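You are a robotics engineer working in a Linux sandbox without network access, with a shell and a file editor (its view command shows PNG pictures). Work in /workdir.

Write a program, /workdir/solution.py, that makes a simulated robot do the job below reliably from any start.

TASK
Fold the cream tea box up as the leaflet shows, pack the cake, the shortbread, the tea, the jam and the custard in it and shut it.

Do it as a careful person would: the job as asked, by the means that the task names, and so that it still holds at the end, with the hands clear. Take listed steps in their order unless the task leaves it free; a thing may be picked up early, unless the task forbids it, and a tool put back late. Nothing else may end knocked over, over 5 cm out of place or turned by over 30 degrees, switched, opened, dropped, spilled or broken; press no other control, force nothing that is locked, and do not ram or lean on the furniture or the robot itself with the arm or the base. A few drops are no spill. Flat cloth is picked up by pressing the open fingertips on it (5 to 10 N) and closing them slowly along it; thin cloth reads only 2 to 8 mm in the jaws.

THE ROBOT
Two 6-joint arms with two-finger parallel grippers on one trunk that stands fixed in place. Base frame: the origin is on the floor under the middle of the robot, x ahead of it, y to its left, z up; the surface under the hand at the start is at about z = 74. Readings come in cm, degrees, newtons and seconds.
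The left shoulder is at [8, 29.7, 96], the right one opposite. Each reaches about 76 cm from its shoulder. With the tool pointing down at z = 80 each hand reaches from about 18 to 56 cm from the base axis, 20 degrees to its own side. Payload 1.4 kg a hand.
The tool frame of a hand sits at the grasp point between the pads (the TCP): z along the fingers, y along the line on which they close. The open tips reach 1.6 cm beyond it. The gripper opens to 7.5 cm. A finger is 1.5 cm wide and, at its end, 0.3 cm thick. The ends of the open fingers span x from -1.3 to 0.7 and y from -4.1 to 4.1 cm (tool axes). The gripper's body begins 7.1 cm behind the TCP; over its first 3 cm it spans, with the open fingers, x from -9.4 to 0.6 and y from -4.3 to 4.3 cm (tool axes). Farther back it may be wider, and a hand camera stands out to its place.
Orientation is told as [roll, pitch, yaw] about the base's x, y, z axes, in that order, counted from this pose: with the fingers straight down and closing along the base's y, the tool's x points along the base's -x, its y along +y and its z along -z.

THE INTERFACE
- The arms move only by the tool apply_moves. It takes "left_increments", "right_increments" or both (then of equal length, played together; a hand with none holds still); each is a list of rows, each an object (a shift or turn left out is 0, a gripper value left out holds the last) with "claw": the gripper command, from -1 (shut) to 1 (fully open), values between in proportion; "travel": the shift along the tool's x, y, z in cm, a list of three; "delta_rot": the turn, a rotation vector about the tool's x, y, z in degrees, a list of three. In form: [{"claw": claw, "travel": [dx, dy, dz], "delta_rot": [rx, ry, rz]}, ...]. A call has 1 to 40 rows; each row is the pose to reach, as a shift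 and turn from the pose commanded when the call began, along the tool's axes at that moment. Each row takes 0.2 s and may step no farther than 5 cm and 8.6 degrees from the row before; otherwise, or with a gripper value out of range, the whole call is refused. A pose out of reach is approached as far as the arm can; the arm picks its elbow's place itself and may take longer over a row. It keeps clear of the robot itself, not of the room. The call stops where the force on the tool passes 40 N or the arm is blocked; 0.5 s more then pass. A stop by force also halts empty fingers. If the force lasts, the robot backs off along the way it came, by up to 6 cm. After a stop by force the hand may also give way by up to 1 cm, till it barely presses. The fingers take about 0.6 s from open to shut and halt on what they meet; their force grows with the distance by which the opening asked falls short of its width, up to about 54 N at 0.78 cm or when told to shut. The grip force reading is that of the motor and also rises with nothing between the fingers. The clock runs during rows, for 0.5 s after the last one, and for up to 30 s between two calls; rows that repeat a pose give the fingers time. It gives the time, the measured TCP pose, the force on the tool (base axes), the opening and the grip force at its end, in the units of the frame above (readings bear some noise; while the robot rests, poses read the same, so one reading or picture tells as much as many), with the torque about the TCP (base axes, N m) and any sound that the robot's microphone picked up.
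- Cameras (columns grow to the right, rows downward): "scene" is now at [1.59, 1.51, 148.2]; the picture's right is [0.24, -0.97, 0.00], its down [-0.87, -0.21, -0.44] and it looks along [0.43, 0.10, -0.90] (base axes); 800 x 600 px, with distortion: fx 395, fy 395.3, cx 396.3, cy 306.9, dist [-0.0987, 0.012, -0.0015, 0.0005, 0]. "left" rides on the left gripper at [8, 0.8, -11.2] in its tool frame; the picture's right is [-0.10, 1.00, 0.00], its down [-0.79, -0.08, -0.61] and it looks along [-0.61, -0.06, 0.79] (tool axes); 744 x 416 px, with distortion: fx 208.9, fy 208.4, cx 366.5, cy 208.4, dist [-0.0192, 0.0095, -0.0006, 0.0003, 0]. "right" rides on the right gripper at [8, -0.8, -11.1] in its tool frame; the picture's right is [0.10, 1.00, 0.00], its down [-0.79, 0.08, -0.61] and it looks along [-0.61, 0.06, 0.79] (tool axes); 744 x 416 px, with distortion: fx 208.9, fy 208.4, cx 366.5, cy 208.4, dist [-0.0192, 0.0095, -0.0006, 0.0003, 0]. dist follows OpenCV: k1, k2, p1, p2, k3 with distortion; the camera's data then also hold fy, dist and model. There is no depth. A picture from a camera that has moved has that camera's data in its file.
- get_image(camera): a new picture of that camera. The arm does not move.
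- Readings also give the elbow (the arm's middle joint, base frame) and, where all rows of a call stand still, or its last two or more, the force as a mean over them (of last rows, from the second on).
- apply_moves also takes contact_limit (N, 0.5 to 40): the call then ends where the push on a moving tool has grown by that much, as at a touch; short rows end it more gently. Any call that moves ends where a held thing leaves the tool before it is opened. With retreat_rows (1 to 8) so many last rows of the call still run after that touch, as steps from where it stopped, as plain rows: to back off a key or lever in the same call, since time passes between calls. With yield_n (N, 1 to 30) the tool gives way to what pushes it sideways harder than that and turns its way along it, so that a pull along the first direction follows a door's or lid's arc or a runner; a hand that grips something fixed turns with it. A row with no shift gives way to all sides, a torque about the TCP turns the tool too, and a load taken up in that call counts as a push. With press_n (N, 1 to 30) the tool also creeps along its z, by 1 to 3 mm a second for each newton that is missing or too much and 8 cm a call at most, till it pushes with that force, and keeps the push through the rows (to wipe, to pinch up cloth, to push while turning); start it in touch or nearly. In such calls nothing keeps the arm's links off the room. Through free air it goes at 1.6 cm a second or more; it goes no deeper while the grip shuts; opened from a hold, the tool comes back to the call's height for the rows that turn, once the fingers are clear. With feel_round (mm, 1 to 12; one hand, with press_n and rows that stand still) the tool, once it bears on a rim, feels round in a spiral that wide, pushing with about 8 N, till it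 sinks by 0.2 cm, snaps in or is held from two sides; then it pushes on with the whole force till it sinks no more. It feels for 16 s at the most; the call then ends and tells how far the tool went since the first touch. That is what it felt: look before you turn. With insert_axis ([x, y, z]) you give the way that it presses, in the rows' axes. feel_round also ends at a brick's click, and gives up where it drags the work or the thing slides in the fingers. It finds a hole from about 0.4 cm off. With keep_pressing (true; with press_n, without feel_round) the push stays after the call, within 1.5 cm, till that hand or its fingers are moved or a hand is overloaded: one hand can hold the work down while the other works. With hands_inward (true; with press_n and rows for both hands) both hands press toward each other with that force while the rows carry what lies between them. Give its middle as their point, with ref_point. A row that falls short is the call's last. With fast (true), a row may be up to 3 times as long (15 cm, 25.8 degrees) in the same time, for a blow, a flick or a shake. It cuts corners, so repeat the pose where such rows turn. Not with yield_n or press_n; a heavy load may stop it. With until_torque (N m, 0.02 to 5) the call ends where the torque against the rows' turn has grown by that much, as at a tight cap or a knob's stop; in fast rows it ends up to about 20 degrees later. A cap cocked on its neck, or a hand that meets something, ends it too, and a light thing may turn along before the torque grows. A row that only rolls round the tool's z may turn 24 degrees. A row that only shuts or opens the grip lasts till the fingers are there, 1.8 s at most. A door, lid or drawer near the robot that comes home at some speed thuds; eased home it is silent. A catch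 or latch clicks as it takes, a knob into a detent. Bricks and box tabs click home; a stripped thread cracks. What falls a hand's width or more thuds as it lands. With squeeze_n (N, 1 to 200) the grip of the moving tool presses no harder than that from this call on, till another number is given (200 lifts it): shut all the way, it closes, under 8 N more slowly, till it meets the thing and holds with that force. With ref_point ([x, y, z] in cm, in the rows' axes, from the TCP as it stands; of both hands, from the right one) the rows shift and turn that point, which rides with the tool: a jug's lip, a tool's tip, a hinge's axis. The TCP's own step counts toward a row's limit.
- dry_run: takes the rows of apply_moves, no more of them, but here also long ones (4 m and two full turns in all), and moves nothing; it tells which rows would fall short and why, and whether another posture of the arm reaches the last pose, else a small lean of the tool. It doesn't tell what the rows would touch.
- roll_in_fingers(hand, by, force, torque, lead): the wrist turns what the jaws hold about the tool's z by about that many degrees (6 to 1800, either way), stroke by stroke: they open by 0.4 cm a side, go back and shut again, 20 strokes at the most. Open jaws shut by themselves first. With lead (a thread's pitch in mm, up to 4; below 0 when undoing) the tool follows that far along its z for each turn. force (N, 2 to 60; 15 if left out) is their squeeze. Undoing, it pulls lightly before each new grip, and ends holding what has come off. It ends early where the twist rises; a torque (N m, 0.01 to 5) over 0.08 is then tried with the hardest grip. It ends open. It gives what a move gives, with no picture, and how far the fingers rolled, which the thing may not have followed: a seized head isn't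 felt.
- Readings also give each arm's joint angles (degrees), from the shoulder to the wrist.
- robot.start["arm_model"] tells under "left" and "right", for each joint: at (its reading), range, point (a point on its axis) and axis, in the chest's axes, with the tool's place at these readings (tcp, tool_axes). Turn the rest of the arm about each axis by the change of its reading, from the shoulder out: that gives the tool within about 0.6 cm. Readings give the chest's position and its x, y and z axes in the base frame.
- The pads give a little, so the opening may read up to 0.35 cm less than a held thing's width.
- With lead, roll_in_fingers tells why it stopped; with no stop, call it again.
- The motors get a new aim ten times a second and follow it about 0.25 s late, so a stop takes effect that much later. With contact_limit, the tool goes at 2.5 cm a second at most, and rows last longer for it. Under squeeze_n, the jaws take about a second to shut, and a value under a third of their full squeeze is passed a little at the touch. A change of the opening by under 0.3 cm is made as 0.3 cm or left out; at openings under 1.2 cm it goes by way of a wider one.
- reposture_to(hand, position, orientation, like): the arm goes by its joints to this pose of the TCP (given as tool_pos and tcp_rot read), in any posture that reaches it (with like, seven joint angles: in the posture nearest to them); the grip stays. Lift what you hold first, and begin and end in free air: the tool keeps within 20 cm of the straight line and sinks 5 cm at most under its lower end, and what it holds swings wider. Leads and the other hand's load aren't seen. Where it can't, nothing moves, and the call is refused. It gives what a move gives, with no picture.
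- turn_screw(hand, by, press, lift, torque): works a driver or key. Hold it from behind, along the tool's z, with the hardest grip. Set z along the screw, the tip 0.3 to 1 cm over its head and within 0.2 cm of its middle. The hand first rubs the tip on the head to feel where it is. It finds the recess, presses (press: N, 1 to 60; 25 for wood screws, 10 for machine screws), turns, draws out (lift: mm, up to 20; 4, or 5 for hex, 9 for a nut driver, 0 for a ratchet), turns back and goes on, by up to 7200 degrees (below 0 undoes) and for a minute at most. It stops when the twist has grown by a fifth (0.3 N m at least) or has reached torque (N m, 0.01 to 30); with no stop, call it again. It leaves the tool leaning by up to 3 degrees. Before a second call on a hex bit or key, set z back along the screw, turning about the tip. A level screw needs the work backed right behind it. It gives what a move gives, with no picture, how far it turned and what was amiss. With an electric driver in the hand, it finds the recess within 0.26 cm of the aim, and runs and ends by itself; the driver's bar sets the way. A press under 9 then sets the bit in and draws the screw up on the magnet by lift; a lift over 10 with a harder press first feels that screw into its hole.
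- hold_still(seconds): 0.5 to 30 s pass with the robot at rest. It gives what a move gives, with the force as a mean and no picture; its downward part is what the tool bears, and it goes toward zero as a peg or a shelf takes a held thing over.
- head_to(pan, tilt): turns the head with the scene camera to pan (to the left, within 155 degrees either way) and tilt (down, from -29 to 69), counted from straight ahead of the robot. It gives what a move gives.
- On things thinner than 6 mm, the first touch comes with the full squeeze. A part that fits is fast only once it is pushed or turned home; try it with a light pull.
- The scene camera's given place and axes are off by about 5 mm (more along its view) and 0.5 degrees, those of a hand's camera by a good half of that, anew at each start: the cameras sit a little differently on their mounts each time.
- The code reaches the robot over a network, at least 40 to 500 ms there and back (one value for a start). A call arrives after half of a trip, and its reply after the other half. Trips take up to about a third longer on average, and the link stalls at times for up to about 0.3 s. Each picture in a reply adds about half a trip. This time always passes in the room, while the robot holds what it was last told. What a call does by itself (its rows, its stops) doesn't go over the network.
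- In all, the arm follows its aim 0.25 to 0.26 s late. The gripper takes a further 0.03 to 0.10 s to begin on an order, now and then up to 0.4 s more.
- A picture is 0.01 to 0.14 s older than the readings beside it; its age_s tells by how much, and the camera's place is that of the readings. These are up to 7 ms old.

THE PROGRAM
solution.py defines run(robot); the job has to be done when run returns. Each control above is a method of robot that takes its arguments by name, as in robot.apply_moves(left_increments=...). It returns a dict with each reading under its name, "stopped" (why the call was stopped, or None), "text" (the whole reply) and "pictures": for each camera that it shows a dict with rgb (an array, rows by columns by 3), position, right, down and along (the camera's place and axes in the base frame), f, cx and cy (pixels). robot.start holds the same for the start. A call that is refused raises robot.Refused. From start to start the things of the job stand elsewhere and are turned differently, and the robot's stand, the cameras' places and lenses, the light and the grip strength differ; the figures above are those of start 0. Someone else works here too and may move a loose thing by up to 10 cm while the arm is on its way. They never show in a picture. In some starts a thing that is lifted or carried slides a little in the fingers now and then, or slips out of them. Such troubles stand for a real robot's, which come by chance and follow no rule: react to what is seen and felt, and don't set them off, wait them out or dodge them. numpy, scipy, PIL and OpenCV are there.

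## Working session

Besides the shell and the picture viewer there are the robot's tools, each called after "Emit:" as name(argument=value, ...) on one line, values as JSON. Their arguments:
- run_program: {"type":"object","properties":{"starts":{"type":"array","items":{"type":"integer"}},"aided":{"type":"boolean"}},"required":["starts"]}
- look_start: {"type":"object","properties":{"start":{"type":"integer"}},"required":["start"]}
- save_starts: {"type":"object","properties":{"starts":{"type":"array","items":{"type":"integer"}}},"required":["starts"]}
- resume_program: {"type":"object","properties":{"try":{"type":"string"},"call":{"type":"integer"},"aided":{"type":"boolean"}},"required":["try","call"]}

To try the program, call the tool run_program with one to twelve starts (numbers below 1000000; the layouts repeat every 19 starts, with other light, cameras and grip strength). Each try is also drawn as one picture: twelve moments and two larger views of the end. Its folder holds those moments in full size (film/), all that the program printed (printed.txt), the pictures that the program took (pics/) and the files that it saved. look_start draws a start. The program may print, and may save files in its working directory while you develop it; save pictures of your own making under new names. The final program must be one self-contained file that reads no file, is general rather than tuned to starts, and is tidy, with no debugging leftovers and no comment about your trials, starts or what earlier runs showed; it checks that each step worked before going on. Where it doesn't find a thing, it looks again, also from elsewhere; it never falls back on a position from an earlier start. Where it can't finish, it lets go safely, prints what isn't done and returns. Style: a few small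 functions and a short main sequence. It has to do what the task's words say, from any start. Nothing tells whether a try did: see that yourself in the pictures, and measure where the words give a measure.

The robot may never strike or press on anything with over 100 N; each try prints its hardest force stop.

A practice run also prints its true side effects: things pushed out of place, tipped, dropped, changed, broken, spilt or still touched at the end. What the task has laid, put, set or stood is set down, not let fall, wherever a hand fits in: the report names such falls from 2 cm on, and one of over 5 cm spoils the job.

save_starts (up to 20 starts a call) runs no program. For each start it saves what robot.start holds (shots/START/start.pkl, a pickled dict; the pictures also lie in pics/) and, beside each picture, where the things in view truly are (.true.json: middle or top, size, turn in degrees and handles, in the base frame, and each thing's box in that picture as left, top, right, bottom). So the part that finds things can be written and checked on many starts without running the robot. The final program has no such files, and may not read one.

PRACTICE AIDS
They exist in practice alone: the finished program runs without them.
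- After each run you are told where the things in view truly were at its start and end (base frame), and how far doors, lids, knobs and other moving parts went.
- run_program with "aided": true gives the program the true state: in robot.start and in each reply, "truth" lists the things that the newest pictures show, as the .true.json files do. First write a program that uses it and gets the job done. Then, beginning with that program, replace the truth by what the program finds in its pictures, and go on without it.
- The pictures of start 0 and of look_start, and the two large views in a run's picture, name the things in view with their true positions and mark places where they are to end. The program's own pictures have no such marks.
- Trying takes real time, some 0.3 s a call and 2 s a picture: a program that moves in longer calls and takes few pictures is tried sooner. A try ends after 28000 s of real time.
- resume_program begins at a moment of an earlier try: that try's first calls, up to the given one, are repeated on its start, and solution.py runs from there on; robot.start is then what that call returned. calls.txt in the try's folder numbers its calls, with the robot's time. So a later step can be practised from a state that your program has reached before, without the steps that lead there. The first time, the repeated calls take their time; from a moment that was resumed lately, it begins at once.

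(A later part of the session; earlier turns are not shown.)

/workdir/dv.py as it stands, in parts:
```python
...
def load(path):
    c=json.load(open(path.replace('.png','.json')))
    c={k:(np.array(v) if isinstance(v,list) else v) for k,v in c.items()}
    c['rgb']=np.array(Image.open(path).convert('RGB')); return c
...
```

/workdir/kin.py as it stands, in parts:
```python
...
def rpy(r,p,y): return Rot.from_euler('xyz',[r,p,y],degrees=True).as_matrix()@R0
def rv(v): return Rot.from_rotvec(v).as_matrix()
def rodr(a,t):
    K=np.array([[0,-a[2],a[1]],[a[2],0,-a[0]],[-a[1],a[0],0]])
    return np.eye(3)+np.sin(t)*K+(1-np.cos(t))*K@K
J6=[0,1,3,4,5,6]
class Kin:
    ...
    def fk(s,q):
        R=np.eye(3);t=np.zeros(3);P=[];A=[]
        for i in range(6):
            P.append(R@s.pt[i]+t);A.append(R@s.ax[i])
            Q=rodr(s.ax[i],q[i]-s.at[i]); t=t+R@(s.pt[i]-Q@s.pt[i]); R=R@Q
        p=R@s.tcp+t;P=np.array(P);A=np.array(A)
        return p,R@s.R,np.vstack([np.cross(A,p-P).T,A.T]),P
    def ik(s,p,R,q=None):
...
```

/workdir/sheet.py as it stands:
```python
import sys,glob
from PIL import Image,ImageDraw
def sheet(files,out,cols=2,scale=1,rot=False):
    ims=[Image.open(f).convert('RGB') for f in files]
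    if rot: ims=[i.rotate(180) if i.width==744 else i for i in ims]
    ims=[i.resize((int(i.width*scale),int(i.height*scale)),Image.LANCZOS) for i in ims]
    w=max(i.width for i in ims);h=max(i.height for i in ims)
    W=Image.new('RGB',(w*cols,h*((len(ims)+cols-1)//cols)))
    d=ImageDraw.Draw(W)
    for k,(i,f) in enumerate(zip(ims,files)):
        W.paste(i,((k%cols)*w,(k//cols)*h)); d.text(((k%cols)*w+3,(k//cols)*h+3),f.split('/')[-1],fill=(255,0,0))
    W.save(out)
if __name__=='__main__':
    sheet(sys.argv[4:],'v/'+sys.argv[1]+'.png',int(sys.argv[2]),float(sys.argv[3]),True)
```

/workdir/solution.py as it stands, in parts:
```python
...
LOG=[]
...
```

View /workdir/v/a.png

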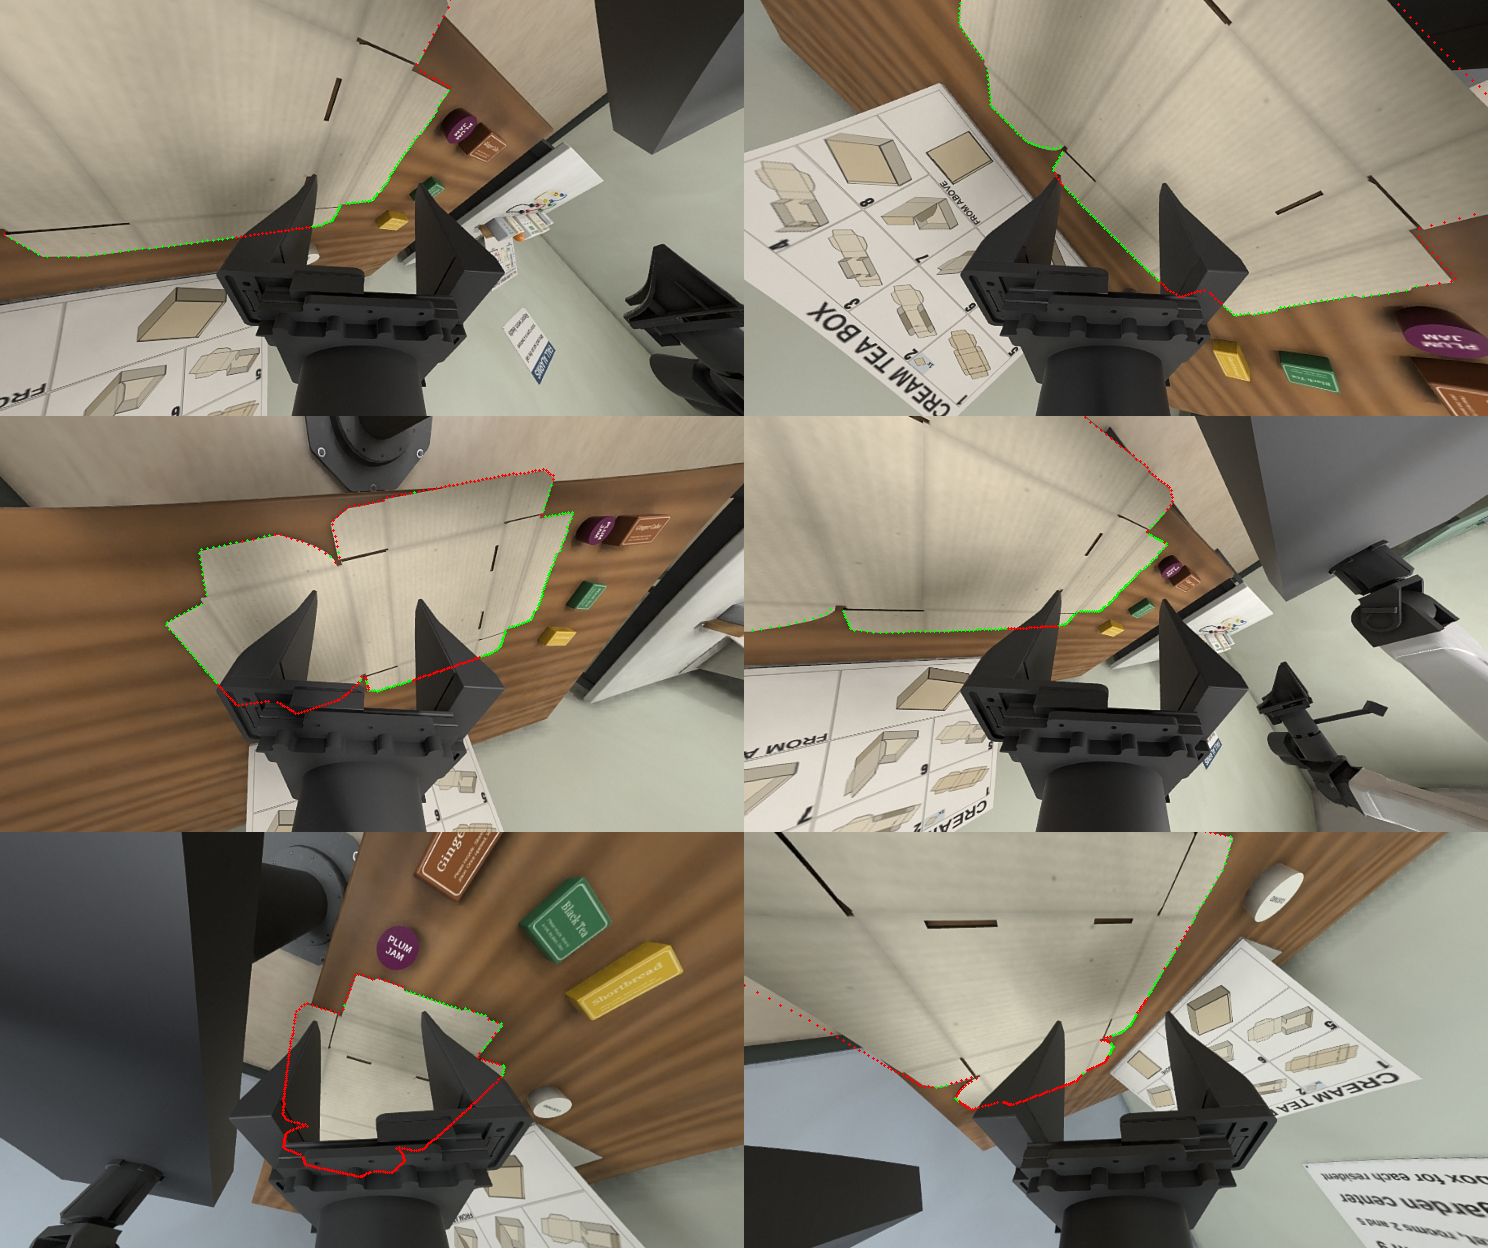

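```bash
cd /workdir && cat > an2.py <<'EOF'
from kin import *
import sys
np.set_printoptions(suppress=True,precision=2,linewidth=170)
st,out=pickle.load(open(sys.argv[1]+'/fit.pkl','rb'))
def skew(v): return np.array([[0,-v[2],v[1]],[v[2],0,-v[0]],[-v[1],v[0],0]])
for side in ['right','left']:
  k=Kin(st,side)
  for mode in ['off','off+mount','off+mount+grav','off+mount+grav+dir']:
    A=[];y=[];W=[]
    for sd_,r,d,sd,n,med,pc,Rc in out:
        if sd_!=side or np.degrees(np.abs(d[3:])).max()>4.5 or d[3]<0: continue
        q=np.radians(r[side+'_joint angles'])[J6];p,R,J,P=k.fk(q)
        cols=[J]
        pri=[.03]*6
        if 'mount' in mode:
            cam=R@[8,0,-11.1]
            cols.append(np.block([[R,skew(cam)@R],[np.zeros((3,3)),R]])); pri+=[.25]*3+[.005]*3
        if 'grav' in mode:
            # gravity torque of three lumped masses
            M=[(P[2],1.,2),((P[2]+P[3])/2,1.2,3),(P[4],.6,4),(p+R@[-4.4,0,-11],.9,6)]
            tau=np.array([sum(m*9.81*np.cross((c-P[j])/100,[0,0,-1])@J[3:,j] for c,m,l in M if j<l) for j in range(6)])
            cols.append(J*tau); pri+=[.01,.01,.01,.03,.03,.03]
        if 'dir' in mode:
            qc,e=k.ik(pc,Rc,q); cols.append(J*(qc-q)); pri+=[1]*6
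        A.append(np.hstack(cols));y.append(d);W.append(1/np.hypot(sd*.4,[.08]*3+[.003]*3))
    A=np.vstack(A);y=np.concatenate(y);W=np.concatenate(W)
    x=np.linalg.solve((A*W[:,None]**2).T@A+np.diag(1/np.array(pri)**2),(A*W[:,None]**2).T@y)
    res=(y-A@x).reshape(-1,6)
    print(side,mode,'rms',res[:,:3].std(0),np.degrees(res[:,3:].std(0)),'med',np.median(abs(res[:,:3]),0)); print('    ',np.degrees(x[:6]),x[6:9],np.degrees(x[9:18]),x[18:])
EOF
python3 an2.py runs/004_start12
```

```text
right off rms [0.27 0.35 0.32] [0.36 0.48 0.39] med [0.24 0.27 0.04]
     [ 0.52 -2.98  2.13 -1.47 -0.49 -0.93] [] [] []
right off+mount rms [0.2  0.22 0.19] [0.4  0.41 0.37] med [0.15 0.14 0.11]
     [ 0.25 -1.65  2.75 -3.5  -0.72 -1.14] [ 0.11  0.02 -1.03] [ 0.26 -0.01 -0.04] []
right off+mount+grav rms [0.2  0.21 0.17] [0.4  0.34 0.37] med [0.12 0.15 0.1 ]
     [ 0.31 -2.6   1.68 -3.17 -0.51 -1.07] [ 0.11  0.02 -0.83] [ 0.08  0.01 -0.04  0.    0.08  0.19  0.48  1.26  0.01] []
right off+mount+grav+dir rms [0.19 0.2  0.16] [0.37 0.36 0.41] med [0.11 0.16 0.1 ]
     [ 0.3  -2.51  2.1  -3.2  -0.39 -0.91] [ 0.11  0.02 -0.85] [ 0.01  0.01 -0.03  0.    0.08  0.1   0.53  0.72 -0.  ] [ 0.19 -0.08 -0.12  0.03 -0.21 -0.33]
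left off rms [0.2  0.29 0.19] [0.42 0.28 0.39] med [0.1  0.25 0.13]
     [ 1.38  0.21  0.5  -0.35  3.64  0.55] [] [] []
left off+mount rms [0.18 0.14 0.16] [0.37 0.22 0.4 ] med [0.1  0.08 0.1 ]
     [ 1.15  0.64  0.31 -0.75  3.64  0.33] [ 0.17 -0.21 -0.32] [-0.02  0.26  0.05] []
left off+mount+grav rms [0.18 0.15 0.16] [0.36 0.2  0.39] med [0.09 0.08 0.1 ]
     [ 1.16  0.5   0.43 -0.74  3.63  0.34] [ 0.18 -0.2  -0.22] [-0.05  0.23  0.05  0.    0.   -0.04  0.36  0.65 -0.  ] []
left off+mount+grav+dir rms [0.13 0.12 0.15] [0.38 0.18 0.38] med [0.1  0.08 0.09]
     [ 1.56  0.39  0.24 -0.71  3.5   0.33] [ 0.13 -0.26 -0.19] [-0.03  0.29  0.07  0.    0.    0.02  0.21 -0.56 -0.  ] [-0.98  0.01  0.06  0.04 -0.31 -0.05]
```

```bash
cd /workdir && cat > lib2.py <<'EOF'
np.set_printoptions(suppress=True,precision=2,linewidth=170)
def unit(v): v=np.array(v,float); return v/np.linalg.norm(v)
def Rz(d): return rodr(np.array([0,0,1.]),np.radians(d))
def frame(z,x):
    z=unit(z);x=np.array(x,float);x=unit(x-z*(x@z));return np.c_[x,np.cross(z,x),z]
class Rig:
    def __init__(s,robot,off,cmd=None):
        s.robot=robot;s.last=robot.start;s.L=Hand(s,'left',off['left']);s.R=Hand(s,'right',off['right']);s.n=0
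        s.T={}; s.note(robot.start)
    def note(s,r):
        for t in r.get('truth',[]): s.T[t['name'].replace('cream tea box ','')]=t
    def box(s):
        b=s.T['cream tea box'];return np.array([*b['centre'][:2],74.]),Rz(b['yaw']-180)
    def state(s,t=''):
        b=s.T['cream tea box'];seen={t['name'].replace('cream tea box ','') for t in s.last.get('truth',[])}
        ab=lambda k:''.join(w[0] for w in k.split()).upper() if ' ' in k else k
        print(t,'box',b['centre'],b['yaw'],b['tilt'],{ab(k):v['now'] for k,v in s.T.items() if 'now' in v and k in seen and abs(v['now'])>.5})
    def pic(s,*cams):
        for c in cams: r=s.robot.get_image(camera=c); s.note(r)
        return r['pictures'][c]
    def play(s,plans,**kw):
        n=max(len(p) for p in plans.values())
        plans={h:p+p[-1:]*(n-len(p)) for h,p in plans.items()}
        for i in range(0,n,40):
            r=s.robot.apply_moves(**{h.side+'_increments':h.enc(p[i:i+40]) for h,p in plans.items()},**kw); s.n+=1
            for h,p in plans.items(): h.cp,h.cR=p[i:i+40][-1][:2]
            s.last=r; s.note(r)
            ex=[l for l in r['text'].split('\n') if not l.startswith(('left_','right_','chest','head','clock','left joints allow','right joints allow'))]
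            if ex: print('   !!',ex)
        return r
class Hand:
    TIP=np.array([0,0,1.6])
    def __init__(s,rig,side,off):
        s.rig=rig;s.side=side;s.k=Kin(rig.robot.start,side);s.off=np.radians(off);st=rig.robot.start
        s.cp=np.array(st[side+'_tool_pos'],float);s.cR=rpy(*st[side+'_tcp_rot']);s.claw=1.
        s.q=s.read();s.p,s.R=s.true();s.bias=np.zeros(6)
    def read(s): return np.radians(s.rig.last[s.side+'_joint angles'])[J6]
    def true(s): return s.k.fk(s.read()+s.off)[:2]
    def pt(s,f=0):
        return np.array([0,f*(s.claw+1)/2*3.75,1.6])
    def plan(s,way,step=3.5,turn=6.5):
        out=[];p,R=s.p,s.R;c0=s.claw
        for w in way:
            q,Q=np.array(w[0],float),w[1];c=w[2] if len(w)>2 else c0
            r=Rot.from_matrix(R.T@Q).as_rotvec()
            n=max(1,int(np.ceil(max(np.linalg.norm(q-p)/step,np.degrees(np.linalg.norm(r))/turn))))
            for i in range(1,n+1):
                s.q,e=s.k.ik(p+(q-p)*i/n,R@rv(r*i/n),s.q+s.off); s.q=s.q-s.off
                m=np.minimum(s.q-s.k.lim[:,0],s.k.lim[:,1]-s.q)
                if e>.05 or m.min()<0: print('   UNREACHABLE',s.side,q,e,np.degrees(s.q))
                s.q=np.clip(s.q,s.k.lim[:,0]+.01,s.k.lim[:,1]-.01)
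                out.append((*s.k.fk(s.q+s.bias)[:2],c0+(c-c0)*i/n))
            p,R,c0=q,Q,c
        s.p,s.R,s.claw=p,R,c0
        return out
    def enc(s,rows):
        return [dict(claw=float(c),travel=(s.cR.T@(p-s.cp)).tolist(),delta_rot=Rot.from_matrix(s.cR.T@R).as_rotvec(degrees=True).tolist()) for p,R,c in rows]
    def go(s,p=None,R=None,claw=None,f=0,step=3.5,hold=0,**kw):
        R=s.R if R is None else R; c=s.claw if claw is None else claw
        p=s.p if p is None else np.array(p)-R@[0,f*(c+1)/2*3.75,1.6]
        P=s.plan([(p,R,c)],step);return s.rig.play({s:P+P[-1:]*hold},**kw)
    def settle(s,n=2):
        for _ in range(n):
            s.bias+=.8*(s.q-s.read()); s.go(hold=1)
    def show(s,t='',f=0):
        p,R=s.true();o,B=s.rig.box();r=s.rig.last
        print(t,s.side[0],'aim',B.T@(s.p+s.R@s.pt(f)-o),'tip',B.T@(p+R@s.pt(f)-o),'F',B.T@r[s.side+'_wrist_force'],'op',r[s.side+'_opening'],end=' '); s.rig.state()
OFF12=dict(right=[0.25,-1.65,2.75,-3.5,-0.72,-1.14],left=[1.15,0.64,0.31,-0.75,3.64,0.33])
EOF
cat kin.py lib2.py > solution.py; cat >> solution.py <<'EOF'
def run(robot):
    g=Rig(robot,OFF12);L,R=g.L,g.R
    o,B=g.box();W=lambda *p:o+B@np.array(p,float)
    D=B@frame([0,0,-1],[0,-1,0])
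    R.go(W(0,-3,15),D,-1);R.go(W(0,-3,1),hold=2);R.show();R.go(W(0,-3,-1.7),step=.7,hold=2);R.show()
    for tilt in (0,20,45):
      for press in (.8,):
        t=np.radians(tilt)
        Q=B@frame([0,-np.sin(t),-np.cos(t)],[-1,0,0])
        L.go(W(5,21.5,10),Q,1,f=1);L.go(W(5,21,1),f=1,hold=1);L.settle(1);L.show(f'tilt {tilt}',1)
        L.go(W(5,21,-press),f=1,step=.5,hold=1);L.show('down',1)
        for y in (19.5,18.5,17.5):
            L.go(W(5,y,-press),f=1,step=.4);L.show('in',1)
        g.pic('left')
        for z in (0,.7,1.5,3):
            L.go(W(5,17.5,z),f=1,step=.3);L.show('up',1)
        g.pic('left','scene')
        L.go(W(5,22,4),f=1);L.show('away',1);L.bias[:]=0
EOF
```

```text
(no output)
```

Emit:
run_program(starts=[12], aided=true)

```text
start 12: the program ran to its end; ended at 60 s after 48 calls; force stops 0; side effects: teabox is still touched; picture: runs/005_start12/film.png
truly, at the start (base frame, cm): cream tea box middle [35.7, -11.5, 74.1], turned -174.0 degrees; cake middle [28.0, 19.8, 75.2], turned 87.0 degrees; cream tea box inside top [35.8, -11.6, 74.3], turned -174.0 degrees; shortbread middle [48.1, 17.0, 75.0], turned 75.0 degrees; tea middle [39.1, 18.6, 74.9], turned -14.0 degrees; jam middle [27.2, 11.1, 75.0], turned -2.0 degrees; custard middle [57.2, 1.7, 75.2], turned -178.0 degrees; cream tea box right lid wing middle [26.8, -34.0, 74.1], turned to 0.0 degrees (shut 90.0, open 0.0); cream tea box inner wall middle [34.0, 5.2, 74.1], turned to -0.0 degrees (shut 90.0, open 0.0); cream tea box lid flap middle [38.9, -42.3, 74.1], turned to 0.0 degrees (shut 90.0, open 0.0); cream tea box lid middle [37.9, -32.5, 74.1], turned to 0.0 degrees (shut 90.0, open 0.0); cream tea box wall top middle [34.3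, 2.3, 74.1], turned to -0.0 degrees (shut 90.0, open 0.0); cream tea box front wall middle [34.6, -0.7, 74.1], turned to -0.0 degrees (shut 90.0, open 0.0); cream tea box right back ear middle [24.6, -23.4, 74.1], turned to 0.0 degrees (shut 90.0, open 0.0); cream tea box left front ear middle [46.9, 0.5, 74.1], turned to -0.0 degrees (shut 90.0, open 0.0); cream tea box back wall middle [36.9, -22.2, 74.1], turned to -0.0 degrees (shut 90.0, open 0.0)
truly, at the end (base frame, cm): cream tea box middle [35.9, -11.8, 74.1], turned -174.0 degrees; cake middle [28.0, 19.8, 75.2], turned 87.0 degrees; cream tea box inside top [35.9, -12.0, 74.3], turned -174.0 degrees; shortbread middle [48.1, 17.0, 75.0], turned 75.0 degrees; tea middle [39.1, 18.6, 74.9], turned -14.0 degrees; jam middle [27.2, 11.1, 75.0], turned -2.0 degrees; custard middle [57.2, 1.7, 75.2], turned -178.0 degrees; cream tea box back wall middle [37.0, -22.6, 74.1], turned to 0.0 degrees (shut 90.0, open 0.0); cream tea box inner wall middle [34.2, 4.8, 74.4], turned to 1.0 degrees (shut 90.0, open 0.0); cream tea box wall top middle [34.5, 1.9, 74.2], turned to 1.3 degrees (shut 90.0, open 0.0); cream tea box left side middle [48.1, -10.6, 74.2], turned to 0.0 degrees (shut 90.0, open 0.0); cream tea box right side middle [23.6, -13.1, 74.2], turned to 0.0 degrees (shut 90.0, open 0.0); cream tea box front wall middle [34.8, -1.1, 74.2], turned to 0.5 degrees (shut 90.0, open 0.0); cream tea box left front ear middle [47.0, 0.1, 74.2], turned to 0.0 degrees (shut 90.0, open 0.0); cream tea box left back ear middle [49.2, -21.3, 74.2], turned to 0.0 degrees (shut 90.0, open 0.0); cream tea box right back ear middle [24.7, -23.8, 74.2], turned to 0.0 degrees (shut 90.0, open 0.0)
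truly, parts that move: cream tea box right lid wing turns from 90 (shut) to 0 (open) degrees: 0 at the start, 0 to 0 on the way, 0 at the end; cream tea box inner wall turns from 90 (shut) to 0 (open) degrees: -0 at the start, -0 to 1 on the way, 1 at the end; cream tea box lid flap turns from 90 (shut) to 0 (open) degrees: 0 at the start, 0 to 0 on the way, 0 at the end; cream tea box lid turns from 90 (shut) to 0 (open) degrees: 0 at the start, 0 to 0 on the way, 0 at the end; cream tea box wall top turns from 90 (shut) to 0 (open) degrees: -0 at the start, -0 to 1.3 on the way, 1.3 at the end; cream tea box front wall turns from 90 (shut) to 0 (open) degrees: -0 at the start, -0 to 1 on the way, 0.5 at the end; cream tea box right back ear turns from 90 (shut) to 0 (open) degrees: 0 at the start, 0 to 0 on the way, 0 at the end; cream tea box left front ear turns from 90 (shut) to 0 (open) degrees: -0 at the start, -0 to -0 on the way, 0 at the end
 1.28] F [0.91 0.01 1.4 ] op 7.51  box [35.8, -11.5, 74.1] -174.0 0 {}
down l aim [ 4.9  21.01 -0.8 ] tip [ 5.27 20.89 -0.43] F [0.33 0.27 3.  ] op 7.51  box [35.8, -11.5, 74.1] -174.0 0 {}
in l aim [ 4.9  19.51 -0.8 ] tip [ 5.02 20.5  -0.53] F [-4.07  5.25  4.3 ] op 7.51  box [35.8, -11.5, 74.1] -174.0 0 {}
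in l aim [ 4.9  18.51 -0.8 ] tip [ 5.01 19.99 -0.56] F [-4.18  6.17  6.3 ] op 7.51  box [35.8, -11.5, 74.1] -174.0 0 {}
in l aim [ 4.9  17.51 -0.8 ] tip [ 4.9  19.37 -0.53] F [-4.06  7.26  4.7 ] op 7.51  box [35.8, -11.5, 74.1] -174.0 0 {}
up l aim [ 4.9  17.51  0.  ] tip [ 4.95 19.41 -0.52] F [-2.24  6.47  1.6 ] op 7.51  box [35.8, -11.5, 74.1] -174.0 0 {}
up l aim [ 4.9  17.51  0.7 ] tip [ 4.93 19.38 -0.39] F [-2.02  5.64 -0.7 ] op 7.51  box [35.8, -11.5, 74.1] -174.0 0 {}
up l aim [ 4.9  17.51  1.5 ] tip [ 4.72 19.44 -0.23] F [ 0.15  4.31 -1.7 ] op 7.51  box [35.8, -11.5, 74.1] -174.0 0 {'FW': 1.0}
up l aim [ 4.9  17.51  3.  ] tip [ 4.28 18.38  1.06] F [ 1.43  0.25 -3.3 ] op 7.51  box [35.8, -11.5, 74.1] -174.0 0 {'FW': 1.0}
away l aim [ 4.9  22.01  4.  ] tip [ 4.9  22.    2.82] F [ 4.58 -2.39 -1.9 ] op 7.51  box [35.8, -11.5, 74.1] -174.0 0 {'FW': 1.0}
tilt 45 l aim [ 4.9  21.01  1.  ] tip [ 5.13 21.13  1.06] F [-0.86  1.4   3.  ] op 7.51  box [35.8, -11.5, 74.1] -174.0 0 {'FW': 1.0}
down l aim [ 4.9  21.01 -0.8 ] tip [ 4.97 21.16 -0.53] F [-1.26  2.34  5.1 ] op 7.51  box [35.8, -11.5, 74.1] -174.0 0 {'FW': 1.0}
in l aim [ 4.9  19.51 -0.8 ] tip [ 4.96 20.25 -0.51] F [-2.04  5.44  5.5 ] op 7.51  box [35.8, -11.5, 74.1] -174.0 0 {'FW': 1.0}
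in l aim [ 4.9  18.51 -0.8 ] tip [ 4.92 19.45 -0.55] F [-4.92  5.85  7.4 ] op 7.51  box [35.8, -11.5, 74.1] -174.0 0 {'FW': 0.9}
in l aim [ 4.83 17.82 -0.8 ] tip [ 4.96 19.33 -0.48] F [-5.51 10.73  7.  ] op 7.51  box [35.9, -11.8, 74.1] -174.0 0 {'FW': 0.9}
up l aim [ 4.83 17.82  0.  ] tip [ 4.92 19.35 -0.48] F [-2.52  8.51  3.8 ] op 7.51  box [35.9, -11.8, 74.1] -174.0 0 {'FW': 0.9}
up l aim [ 4.83 17.82  0.7 ] tip [ 4.92 19.37 -0.43] F [-0.39  6.78  1.3 ] op 7.51  box [35.9, -11.8, 74.1] -174.0 0 {'FW': 0.9}
up l aim [ 4.83 17.82  1.5 ] tip [ 4.98 19.35 -0.41] F [ 1.08  4.51 -2.1 ] op 7.51  box [35.9, -11.8, 74.1] -174.0 0 {'FW': 0.8}
up l aim [ 4.83 17.82  3.  ] tip [ 4.19 18.34  1.27] F [-0.64 -0.34 -2.9 ] op 7.51  box [35.9, -11.8, 74.1] -174.0 0 {'IW': 1.0, 'WT': 1.3}
away l aim [ 4.83 22.32  4.  ] tip [ 5.28 22.1   2.98] F [ 3.95 -0.72 -2.1 ] op 7.51  box [35.9, -11.8, 74.1] -174.0 0 {'IW': 1.0, 'WT': 1.3}
```

```bash
cd /workdir && head -18 runs/005_start12/printed.txt; P=runs/005_start12/pics; python3 sheet.py a 2 1 $(ls $P/*left.png | sed -n '2p;4p;6p;7p')
```

```text
 r aim [-0. -3.  1.] tip [ 0.   -2.68  1.45] F [0.95 0.4  2.1 ] op 0.0  box [35.7, -11.5, 74.1] -174.0 0 {}
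 r aim [-0.  -3.  -1.7] tip [ 0.26 -2.66  0.27] F [-2.6   0.17 11.4 ] op 0.0  box [35.7, -11.5, 74.1] -174.0 0 {}
tilt 0 l aim [ 4.9  21.01  1.  ] tip [ 5.27 20.89  1.42] F [0.67 0.63 1.8 ] op 7.51  box [35.8, -11.5, 74.1] -174.0 0 {}
down l aim [ 4.9  21.01 -0.8 ] tip [ 5.19 20.86 -0.37] F [0.75 0.42 2.3 ] op 7.51  box [35.8, -11.5, 74.1] -174.0 0 {}
in l aim [ 4.9  19.51 -0.8 ] tip [ 5.05 20.29 -0.3 ] F [-4.54  7.52  3.7 ] op 7.48  box [35.8, -11.5, 74.1] -174.0 0 {}
in l aim [ 4.9  18.51 -0.8 ] tip [ 5.01 19.49 -0.23] F [-4.46  7.31  3.2 ] op 7.48  box [35.8, -11.5, 74.1] -174.0 0 {}
in l aim [ 4.9  17.51 -0.8 ] tip [ 5.07 18.49 -0.18] F [-3.47  6.2   3.8 ] op 7.48  box [35.8, -11.5, 74.1] -174.0 0 {}
up l aim [ 4.9  17.51  0.  ] tip [ 5.02 18.32 -0.15] F [-2.56  5.3   2.  ] op 7.48  box [35.8, -11.5, 74.1] -174.0 0 {}
up l aim [ 4.9  17.51  0.7 ] tip [ 4.6  17.88 -0.11] F [-4.55  3.6  -0.5 ] op 7.51  box [35.8, -11.5, 74.1] -174.0 0 {}
up l aim [ 4.9  17.51  1.5 ] tip [ 4.46 18.01  0.2 ] F [-1.78  2.2  -2.  ] op 7.51  box [35.8, -11.5, 74.1] -174.0 0 {}
up l aim [ 4.9  17.51  3.  ] tip [ 4.1  18.33  0.82] F [ 0.55 -0.46 -2.5 ] op 7.51  box [35.8, -11.5, 74.1] -174.0 0 {}
away l aim [ 4.9  22.01  4.  ] tip [ 4.14 22.1   2.75] F [ 5.05 -3.65 -2.  ] op 7.51  box [35.8, -11.5, 74.1] -174.0 0 {}
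tilt 20 l aim [ 4.9  21.01  1.  ] tip [ 5.23 20.95  1.28] F [0.91 0.01 1.4 ] op 7.51  box [35.8, -11.5, 74.1] -174.0 0 {}
down l aim [ 4.9  21.01 -0.8 ] tip [ 5.27 20.89 -0.43] F [0.33 0.27 3.  ] op 7.51  box [35.8, -11.5, 74.1] -174.0 0 {}
in l aim [ 4.9  19.51 -0.8 ] tip [ 5.02 20.5  -0.53] F [-4.07  5.25  4.3 ] op 7.51  box [35.8, -11.5, 74.1] -174.0 0 {}
in l aim [ 4.9  18.51 -0.8 ] tip [ 5.01 19.99 -0.56] F [-4.18  6.17  6.3 ] op 7.51  box [35.8, -11.5, 74.1] -174.0 0 {}
in l aim [ 4.9  17.51 -0.8 ] tip [ 4.9  19.37 -0.53] F [-4.06  7.26  4.7 ] op 7.51  box [35.8, -11.5, 74.1] -174.0 0 {}
up l aim [ 4.9  17.51  0.  ] tip [ 4.95 19.41 -0.52] F [-2.24  6.47  1.6 ] op 7.51  box [35.8, -11.5, 74.1] -174.0 0 {}
```

View /workdir/v/a.png

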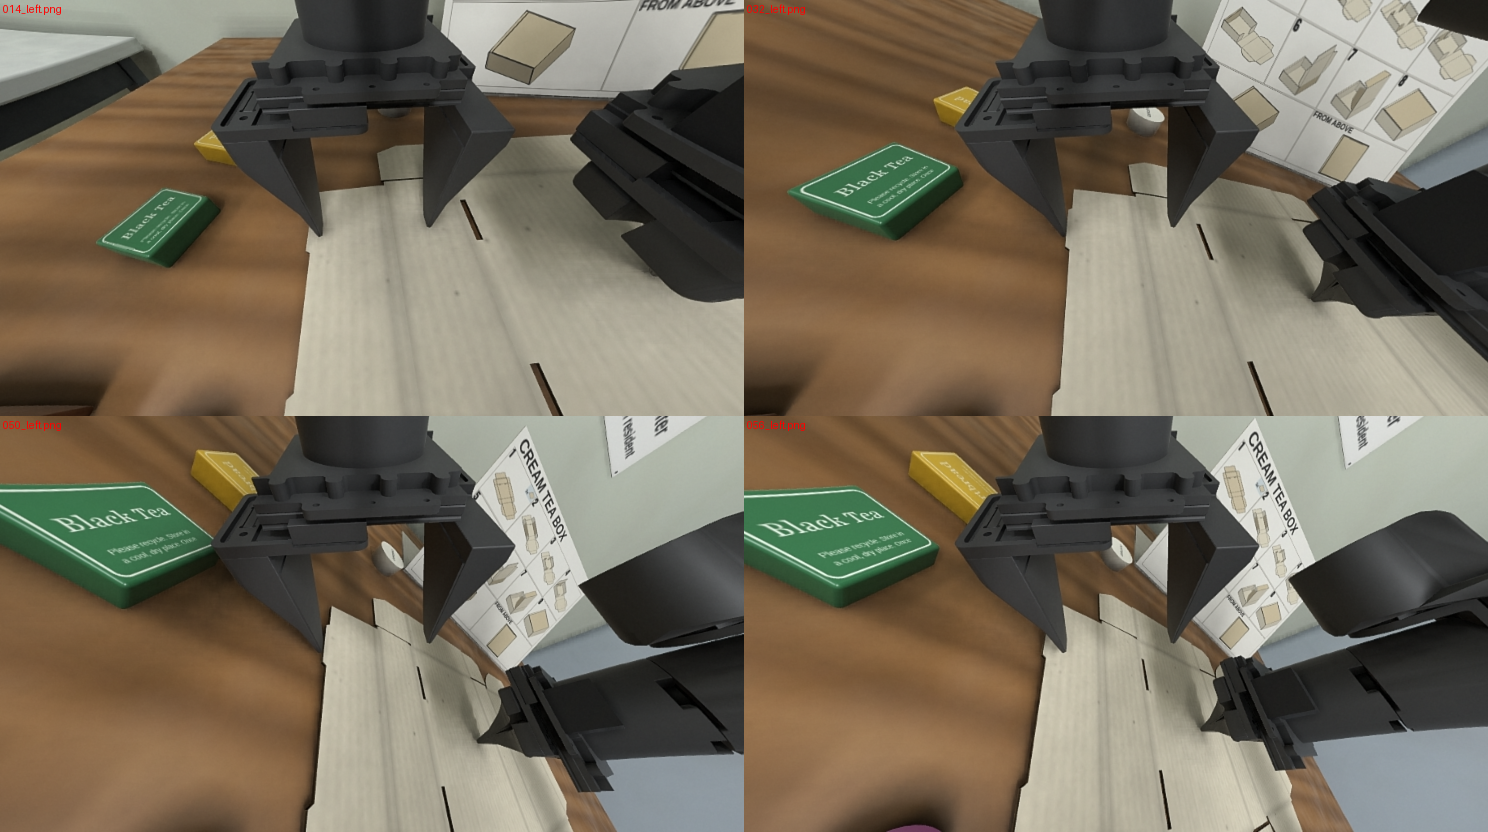

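```bash
cd /workdir && python3 - <<'EOF'
s=open('lib2.py').read()
s=s.replace("s.q=s.read();s.p,s.R=s.true();s.bias=np.zeros(6)","s.q=s.read();s.p,s.R=s.true();s.bias=np.zeros(6);s.dir=np.zeros(6);s.F=np.zeros(3);s.fr=np.radians([.25,.9,.8,.7,.8,.7]);s.turn=s.q.copy();s.at=s.pt()")
s=s.replace("""out=[];p,R=s.p,s.R;c0=s.claw
        for w in way:
            q,Q=np.array(w[0],float),w[1];c=w[2] if len(w)>2 else c0""","""out=[];p,R=s.p,s.R;c0=s.claw;F0=s.F
        for w in way:
            q,Q=np.array(w[0],float),w[1];c=w[2] if len(w)>2 else c0;F=np.array(w[3],float) if len(w)>3 else F0""")
s=s.replace("n=max(1,int(np.ceil(max(np.linalg.norm(q-p)/step,","n=max(1,int(np.ceil(max(np.linalg.norm(F-F0)/4,np.linalg.norm(q-p)/step,")
s=s.replace("""                out.append((*s.k.fk(s.q+s.bias)[:2],c0+(c-c0)*i/n))
            p,R,c0=q,Q,c
        s.p,s.R,s.claw=p,R,c0""","""                s.dir=np.clip(s.dir+(s.q-s.turn)/.003,-1,1);s.turn=s.q.copy()
                _,Rr,J,_=s.k.fk(s.q);f=F0+(F-F0)*i/n
                tau=J.T@np.r_[f,np.cross(Rr@s.at,f)]/100
                s.qc=s.q+s.bias+s.dir*s.fr+tau/KP
                out.append((*s.k.fk(s.qc)[:2],c0+(c-c0)*i/n))
            p,R,c0,F0=q,Q,c,F
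        s.p,s.R,s.claw,s.F=p,R,c0,F0""")
s=s.replace("def go(s,p=None,R=None,claw=None,f=0,step=3.5,hold=0,**kw):","def go(s,p=None,R=None,claw=None,f=0,step=3,hold=0,F=None,**kw):")
s=s.replace("P=s.plan([(p,R,c)],step)","s.at=s.pt(f);P=s.plan([(p,R,c,s.F if F is None else s.rig.box()[1]@np.array(F,float))],step)")
s=s.replace("turn=6.5","turn=5.5")
s=s.replace("            s.last=r; s.note(r)\n","            s.last=r; s.note(r)\n            for h in plans: LOG.append((h.side,h.qc,h.q,h.read(),h.dir,h.F,np.array(r[h.side+'_wrist_force']),np.array(r[h.side+'_moment'])))\n")
s=s.replace("for c in cams: r=s.robot.get_image(camera=c); s.note(r)","for c in cams: r=s.robot.get_image(camera=c); s.note(r); PICS.append((c,r['pictures'][c],{k:v for k,v in s.last.items() if k!='pictures'},s.L.F,s.R.F))")
s="KP=np.array([80,80,80,20,20,20.]);LOG=[];PICS=[]\n"+s
open('lib2.py','w').write(s)
EOF
cat kin.py lib2.py > solution.py; cat >> solution.py <<'EOF'
def run(robot):
    g=Rig(robot,OFF12);L,R=g.L,g.R
    o,B=g.box();W=lambda *p:o+B@np.array(p,float)
    D=B@frame([0,0,-1],[0,-1,0])
    R.go(W(0,-3,15),D,-1);R.go(W(0,-3,1),hold=2);R.show();R.go(W(0,-3,.3),F=(0,0,-16),step=.7,hold=2);R.show()
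    for tilt,X in ((25,0),(12,0)):
        t=np.radians(tilt)
        Q=B@frame([0,-np.sin(t),-np.cos(t)],[-1,0,0])
        L.go(W(X,21.5,10),Q,1,f=1);L.go(W(X,20.5,2),f=1);L.go(W(X,20.5,.5),f=1,step=.5);L.show(f'tilt {tilt}',1);g.pic('left')
        L.go(W(X,20.5,-.5),f=1,step=.5,F=(0,0,-3));L.show('down',1);g.pic('left')
        L.go(W(X,19.1,-.5),f=1,step=.4,F=(0,-3,-3));L.show('in',1)
        L.go(W(X,19.1,-.5),f=1,F=(0,-9,-2));L.show('push',1);g.pic('left')
        L.go(W(X,19.1,-.5),f=1,F=(0,-9,2));L.show('up',1)
        for z in (0,.5,1):
            L.go(W(X,19.1-z*.1,z),f=1,step=.3,F=(0,-9,2));L.show('up',1)
        g.pic('left','scene')
        L.go(W(X,22,2),f=1,F=(0,0,0));L.show('away',1)
    pickle.dump((robot.start,LOG,PICS),open('log.pkl','wb'))
EOF
```

```text
(no output)
```

Emit:
run_program(starts=[12], aided=true)

```text
start 12: the program ran to its end; ended at 37 s after 35 calls; force stops 0; side effects: teabox is still touched; picture: runs/006_start12/film.png
truly, at the start (base frame, cm): cream tea box middle [35.7, -11.5, 74.1], turned -174.0 degrees; cake middle [28.0, 19.8, 75.2], turned 87.0 degrees; cream tea box inside top [35.8, -11.6, 74.3], turned -174.0 degrees; shortbread middle [48.1, 17.0, 75.0], turned 75.0 degrees; tea middle [39.1, 18.6, 74.9], turned -14.0 degrees; jam middle [27.2, 11.1, 75.0], turned -2.0 degrees; custard middle [57.2, 1.7, 75.2], turned -178.0 degrees; cream tea box right lid wing middle [26.8, -34.0, 74.1], turned to 0.0 degrees (shut 90.0, open 0.0); cream tea box inner wall middle [34.0, 5.2, 74.1], turned to -0.0 degrees (shut 90.0, open 0.0); cream tea box lid flap middle [38.9, -42.3, 74.1], turned to 0.0 degrees (shut 90.0, open 0.0); cream tea box lid middle [37.9, -32.5, 74.1],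 turned to 0.0 degrees (shut 90.0, open 0.0); cream tea box wall top middle [34.3, 2.3, 74.1], turned to -0.0 degrees (shut 90.0, open 0.0); cream tea box front wall middle [34.6, -0.7, 74.1], turned to -0.0 degrees (shut 90.0, open 0.0); cream tea box right back ear middle [24.6, -23.4, 74.1], turned to 0.0 degrees (shut 90.0, open 0.0); cream tea box left front ear middle [46.9, 0.5, 74.1], turned to -0.0 degrees (shut 90.0, open 0.0); cream tea box back wall middle [36.9, -22.2, 74.1], turned to -0.0 degrees (shut 90.0, open 0.0)
truly, at the end (base frame, cm): cream tea box middle [35.8, -11.6, 74.1], turned -174.0 degrees; cake middle [28.0, 19.8, 75.2], turned 87.0 degrees; cream tea box inside top [35.8, -11.8, 74.3], turned -174.0 degrees; shortbread middle [48.1, 17.0, 75.0], turned 75.0 degrees; tea middle [39.1, 18.6, 74.9], turned -14.0 degrees; jam middle [27.2, 11.1, 75.0], turned -2.0 degrees; custard middle [57.2, 1.7, 75.2], turned -178.0 degrees; cream tea box inner wall middle [34.1, 5.0, 74.4], turned to 1.2 degrees (shut 90.0, open 0.0); cream tea box wall top middle [34.4, 2.1, 74.2], turned to 1.2 degrees (shut 90.0, open 0.0); cream tea box back wall middle [36.9, -22.4, 74.2], turned to 0.0 degrees (shut 90.0, open 0.0); cream tea box front wall middle [34.7, -0.9, 74.2], turned to 0.6 degrees (shut 90.0, open 0.0); cream tea box right side middle [23.5, -12.9, 74.2], turned to 0.0 degrees (shut 90.0, open 0.0); cream tea box left side middle [48.0, -10.4, 74.2], turned to 0.0 degrees (shut 90.0, open 0.0); cream tea box right front ear middle [22.5, -2.2, 74.2], turned to 0.0 degrees (shut 90.0, open 0.0); cream tea box right back ear middle [24.6, -23.6, 74.2], turned to 0.0 degrees (shut 90.0, open 0.0); cream tea box left back ear middle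 [49.1, -21.1, 74.2], turned to 0.0 degrees (shut 90.0, open 0.0)
truly, parts that move: cream tea box right lid wing turns from 90 (shut) to 0 (open) degrees: 0 at the start, 0 to 0 on the way, 0 at the end; cream tea box inner wall turns from 90 (shut) to 0 (open) degrees: -0 at the start, -0 to 1.2 on the way, 1.2 at the end; cream tea box lid flap turns from 90 (shut) to 0 (open) degrees: 0 at the start, 0 to 0 on the way, 0 at the end; cream tea box lid turns from 90 (shut) to 0 (open) degrees: 0 at the start, 0 to 0 on the way, -0 at the end; cream tea box wall top turns from 90 (shut) to 0 (open) degrees: -0 at the start, -0 to 1.5 on the way, 1.2 at the end; cream tea box front wall turns from 90 (shut) to 0 (open) degrees: -0 at the start, -0 to 1.7 on the way, 0.6 at the end; cream tea box right back ear turns from 90 (shut) to 0 (open) degrees: 0 at the start, 0 to 0 on the way, 0 at the end; cream tea box left front ear turns from 90 (shut) to 0 (open) degrees: -0 at the start, -0 to -0 on the way, 0 at the end
 -0.5 ] tip [-0.21 19.08 -0.39] F [-2.27  6.17  0.6 ] op 7.51  box [35.8, -11.6, 74.1] -174.0 0 {}
up l aim [-0.09 19.21  0.  ] tip [-0.11 19.   -0.01] F [-1.07  6.05 -4.3 ] op 7.51  box [35.8, -11.6, 74.1] -174.0 0 {'FW': 1.3}
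up l aim [-0.09 19.16  0.5 ] tip [-0.07 18.96  0.57] F [-0.28  3.05 -4.5 ] op 7.51  box [35.8, -11.6, 74.1] -174.0 0 {'IW': 1.2, 'WT': 1.5, 'FW': 1.7}
up l aim [-0.09 19.11  1.  ] tip [ 1.04 16.11  2.41] F [ 0.29  1.78 -2.5 ] op 7.51  box [35.8, -11.6, 74.1] -174.0 0 {'IW': 1.2, 'WT': 1.3, 'FW': 0.6}
away l aim [-0.09 22.11  2.  ] tip [-0.53 21.8   1.81] F [ 2.76 -2.4  -2.7 ] op 7.51  box [35.8, -11.6, 74.1] -174.0 0 {'IW': 1.2, 'WT': 1.3, 'FW': 0.6}
tilt 12 l aim [-0.09 20.61  0.5 ] tip [-0.21 20.77  0.54] F [ 0.6  -0.06  3.2 ] op 7.51  box [35.8, -11.6, 74.1] -174.0 0 {'IW': 1.2, 'WT': 1.3, 'FW': 0.6}
down l aim [-0.09 20.61 -0.5 ] tip [-0.46 21.02 -0.57] F [-0.01  1.81  8.6 ] op 7.48  box [35.8, -11.6, 74.1] -174.0 0 {'IW': 1.2, 'WT': 1.3, 'FW': 0.6}
in l aim [-0.09 19.21 -0.5 ] tip [-0.46 20.24 -0.5 ] F [-4.2   4.97  2.6 ] op 7.51  box [35.8, -11.6, 74.1] -174.0 0 {'IW': 1.2, 'WT': 1.3, 'FW': 0.6}
push l aim [-0.09 19.21 -0.5 ] tip [-0.18 18.97 -0.37] F [-3.2   7.78  1.8 ] op 7.51  box [35.8, -11.6, 74.1] -174.0 0 {'IW': 1.2, 'WT': 1.3, 'FW': 0.6}
up l aim [-0.09 19.21 -0.5 ] tip [-0.15 18.95 -0.27] F [-2.89  7.95  0.  ] op 7.51  box [35.8, -11.6, 74.1] -174.0 0 {'IW': 1.2, 'WT': 1.3, 'FW': 1.1}
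   !! ['left hand out of reach, approached as far as the arm can: row 1 (row 1: the arm would meet the other arm; short by 1.3 cm and 1.0 degrees)']
up l aim [-0.09 19.21  0.  ] tip [-0.15 18.9  -0.2 ] F [-2.17  7.07 -0.6 ] op 7.51  box [35.8, -11.6, 74.1] -174.0 0 {'IW': 1.2, 'WT': 1.3, 'FW': 1.1}
   !! ['left hand out of reach, approached as far as the arm can: row 2 (row 2: the arm would meet the other arm; short by 0.5 cm and 0.0 degrees)']
up l aim [-0.09 19.16  0.5 ] tip [-0.18 18.93 -0.2 ] F [-1.86  7.13 -1.  ] op 7.51  box [35.8, -11.6, 74.1] -174.0 0 {'IW': 1.2, 'WT': 1.3, 'FW': 1.2}
   !! ['left hand out of reach, approached as far as the arm can: row 2 (row 2: the arm would meet the other arm; short by 0.5 cm and 0.0 degrees)']
up l aim [-0.09 19.11  1.  ] tip [-0.1  18.9  -0.17] F [-1.1   6.75 -0.9 ] op 7.51  box [35.8, -11.6, 74.1] -174.0 0 {'IW': 1.2, 'WT': 1.3, 'FW': 1.2}
away l aim [-0.09 22.11  2.  ] tip [-0.73 22.26 -0.43] F [ 3.26 -2.45 -2.  ] op 7.51  box [35.8, -11.6, 74.1] -174.0 0 {'IW': 1.2, 'WT': 1.2, 'FW': 0.6}
```

```bash
cd /workdir && head -8 $(ls -d runs/* | tail -1)/printed.txt
```

```text
 r aim [-0. -3.  1.] tip [-0.26 -3.07  0.83] F [0.76 0.52 2.2 ] op 0.0  box [35.7, -11.5, 74.1] -174.0 0 {}
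 r aim [-0.  -3.   0.3] tip [-0.52 -3.15  0.21] F [-0.52  0.76 18.  ] op 0.0  box [35.7, -11.5, 74.1] -174.0 0 {}
tilt 25 l aim [-0.  20.5  0.5] tip [-0.15 20.62  0.47] F [0.81 1.02 2.  ] op 7.51  box [35.7, -11.5, 74.1] -174.0 0 {}
down l aim [-0.  20.5 -0.5] tip [-0.39 20.88 -0.49] F [-0.14  2.53  8.5 ] op 7.48  box [35.7, -11.5, 74.1] -174.0 0 {}
in l aim [-0.  19.1 -0.5] tip [-0.42 20.7  -0.46] F [-3.7   8.83  7.8 ] op 7.51  box [35.7, -11.5, 74.1] -174.0 0 {}
push l aim [-0.09 19.21 -0.5 ] tip [-0.19 19.1  -0.4 ] F [-2.15  7.26  2.5 ] op 7.51  box [35.8, -11.6, 74.1] -174.0 0 {}
up l aim [-0.09 19.21 -0.5 ] tip [-0.21 19.08 -0.39] F [-2.27  6.17  0.6 ] op 7.51  box [35.8, -11.6, 74.1] -174.0 0 {}
up l aim [-0.09 19.21  0.  ] tip [-0.11 19.   -0.01] F [-1.07  6.05 -4.3 ] op 7.51  box [35.8, -11.6, 74.1] -174.0 0 {'FW': 1.3}
```

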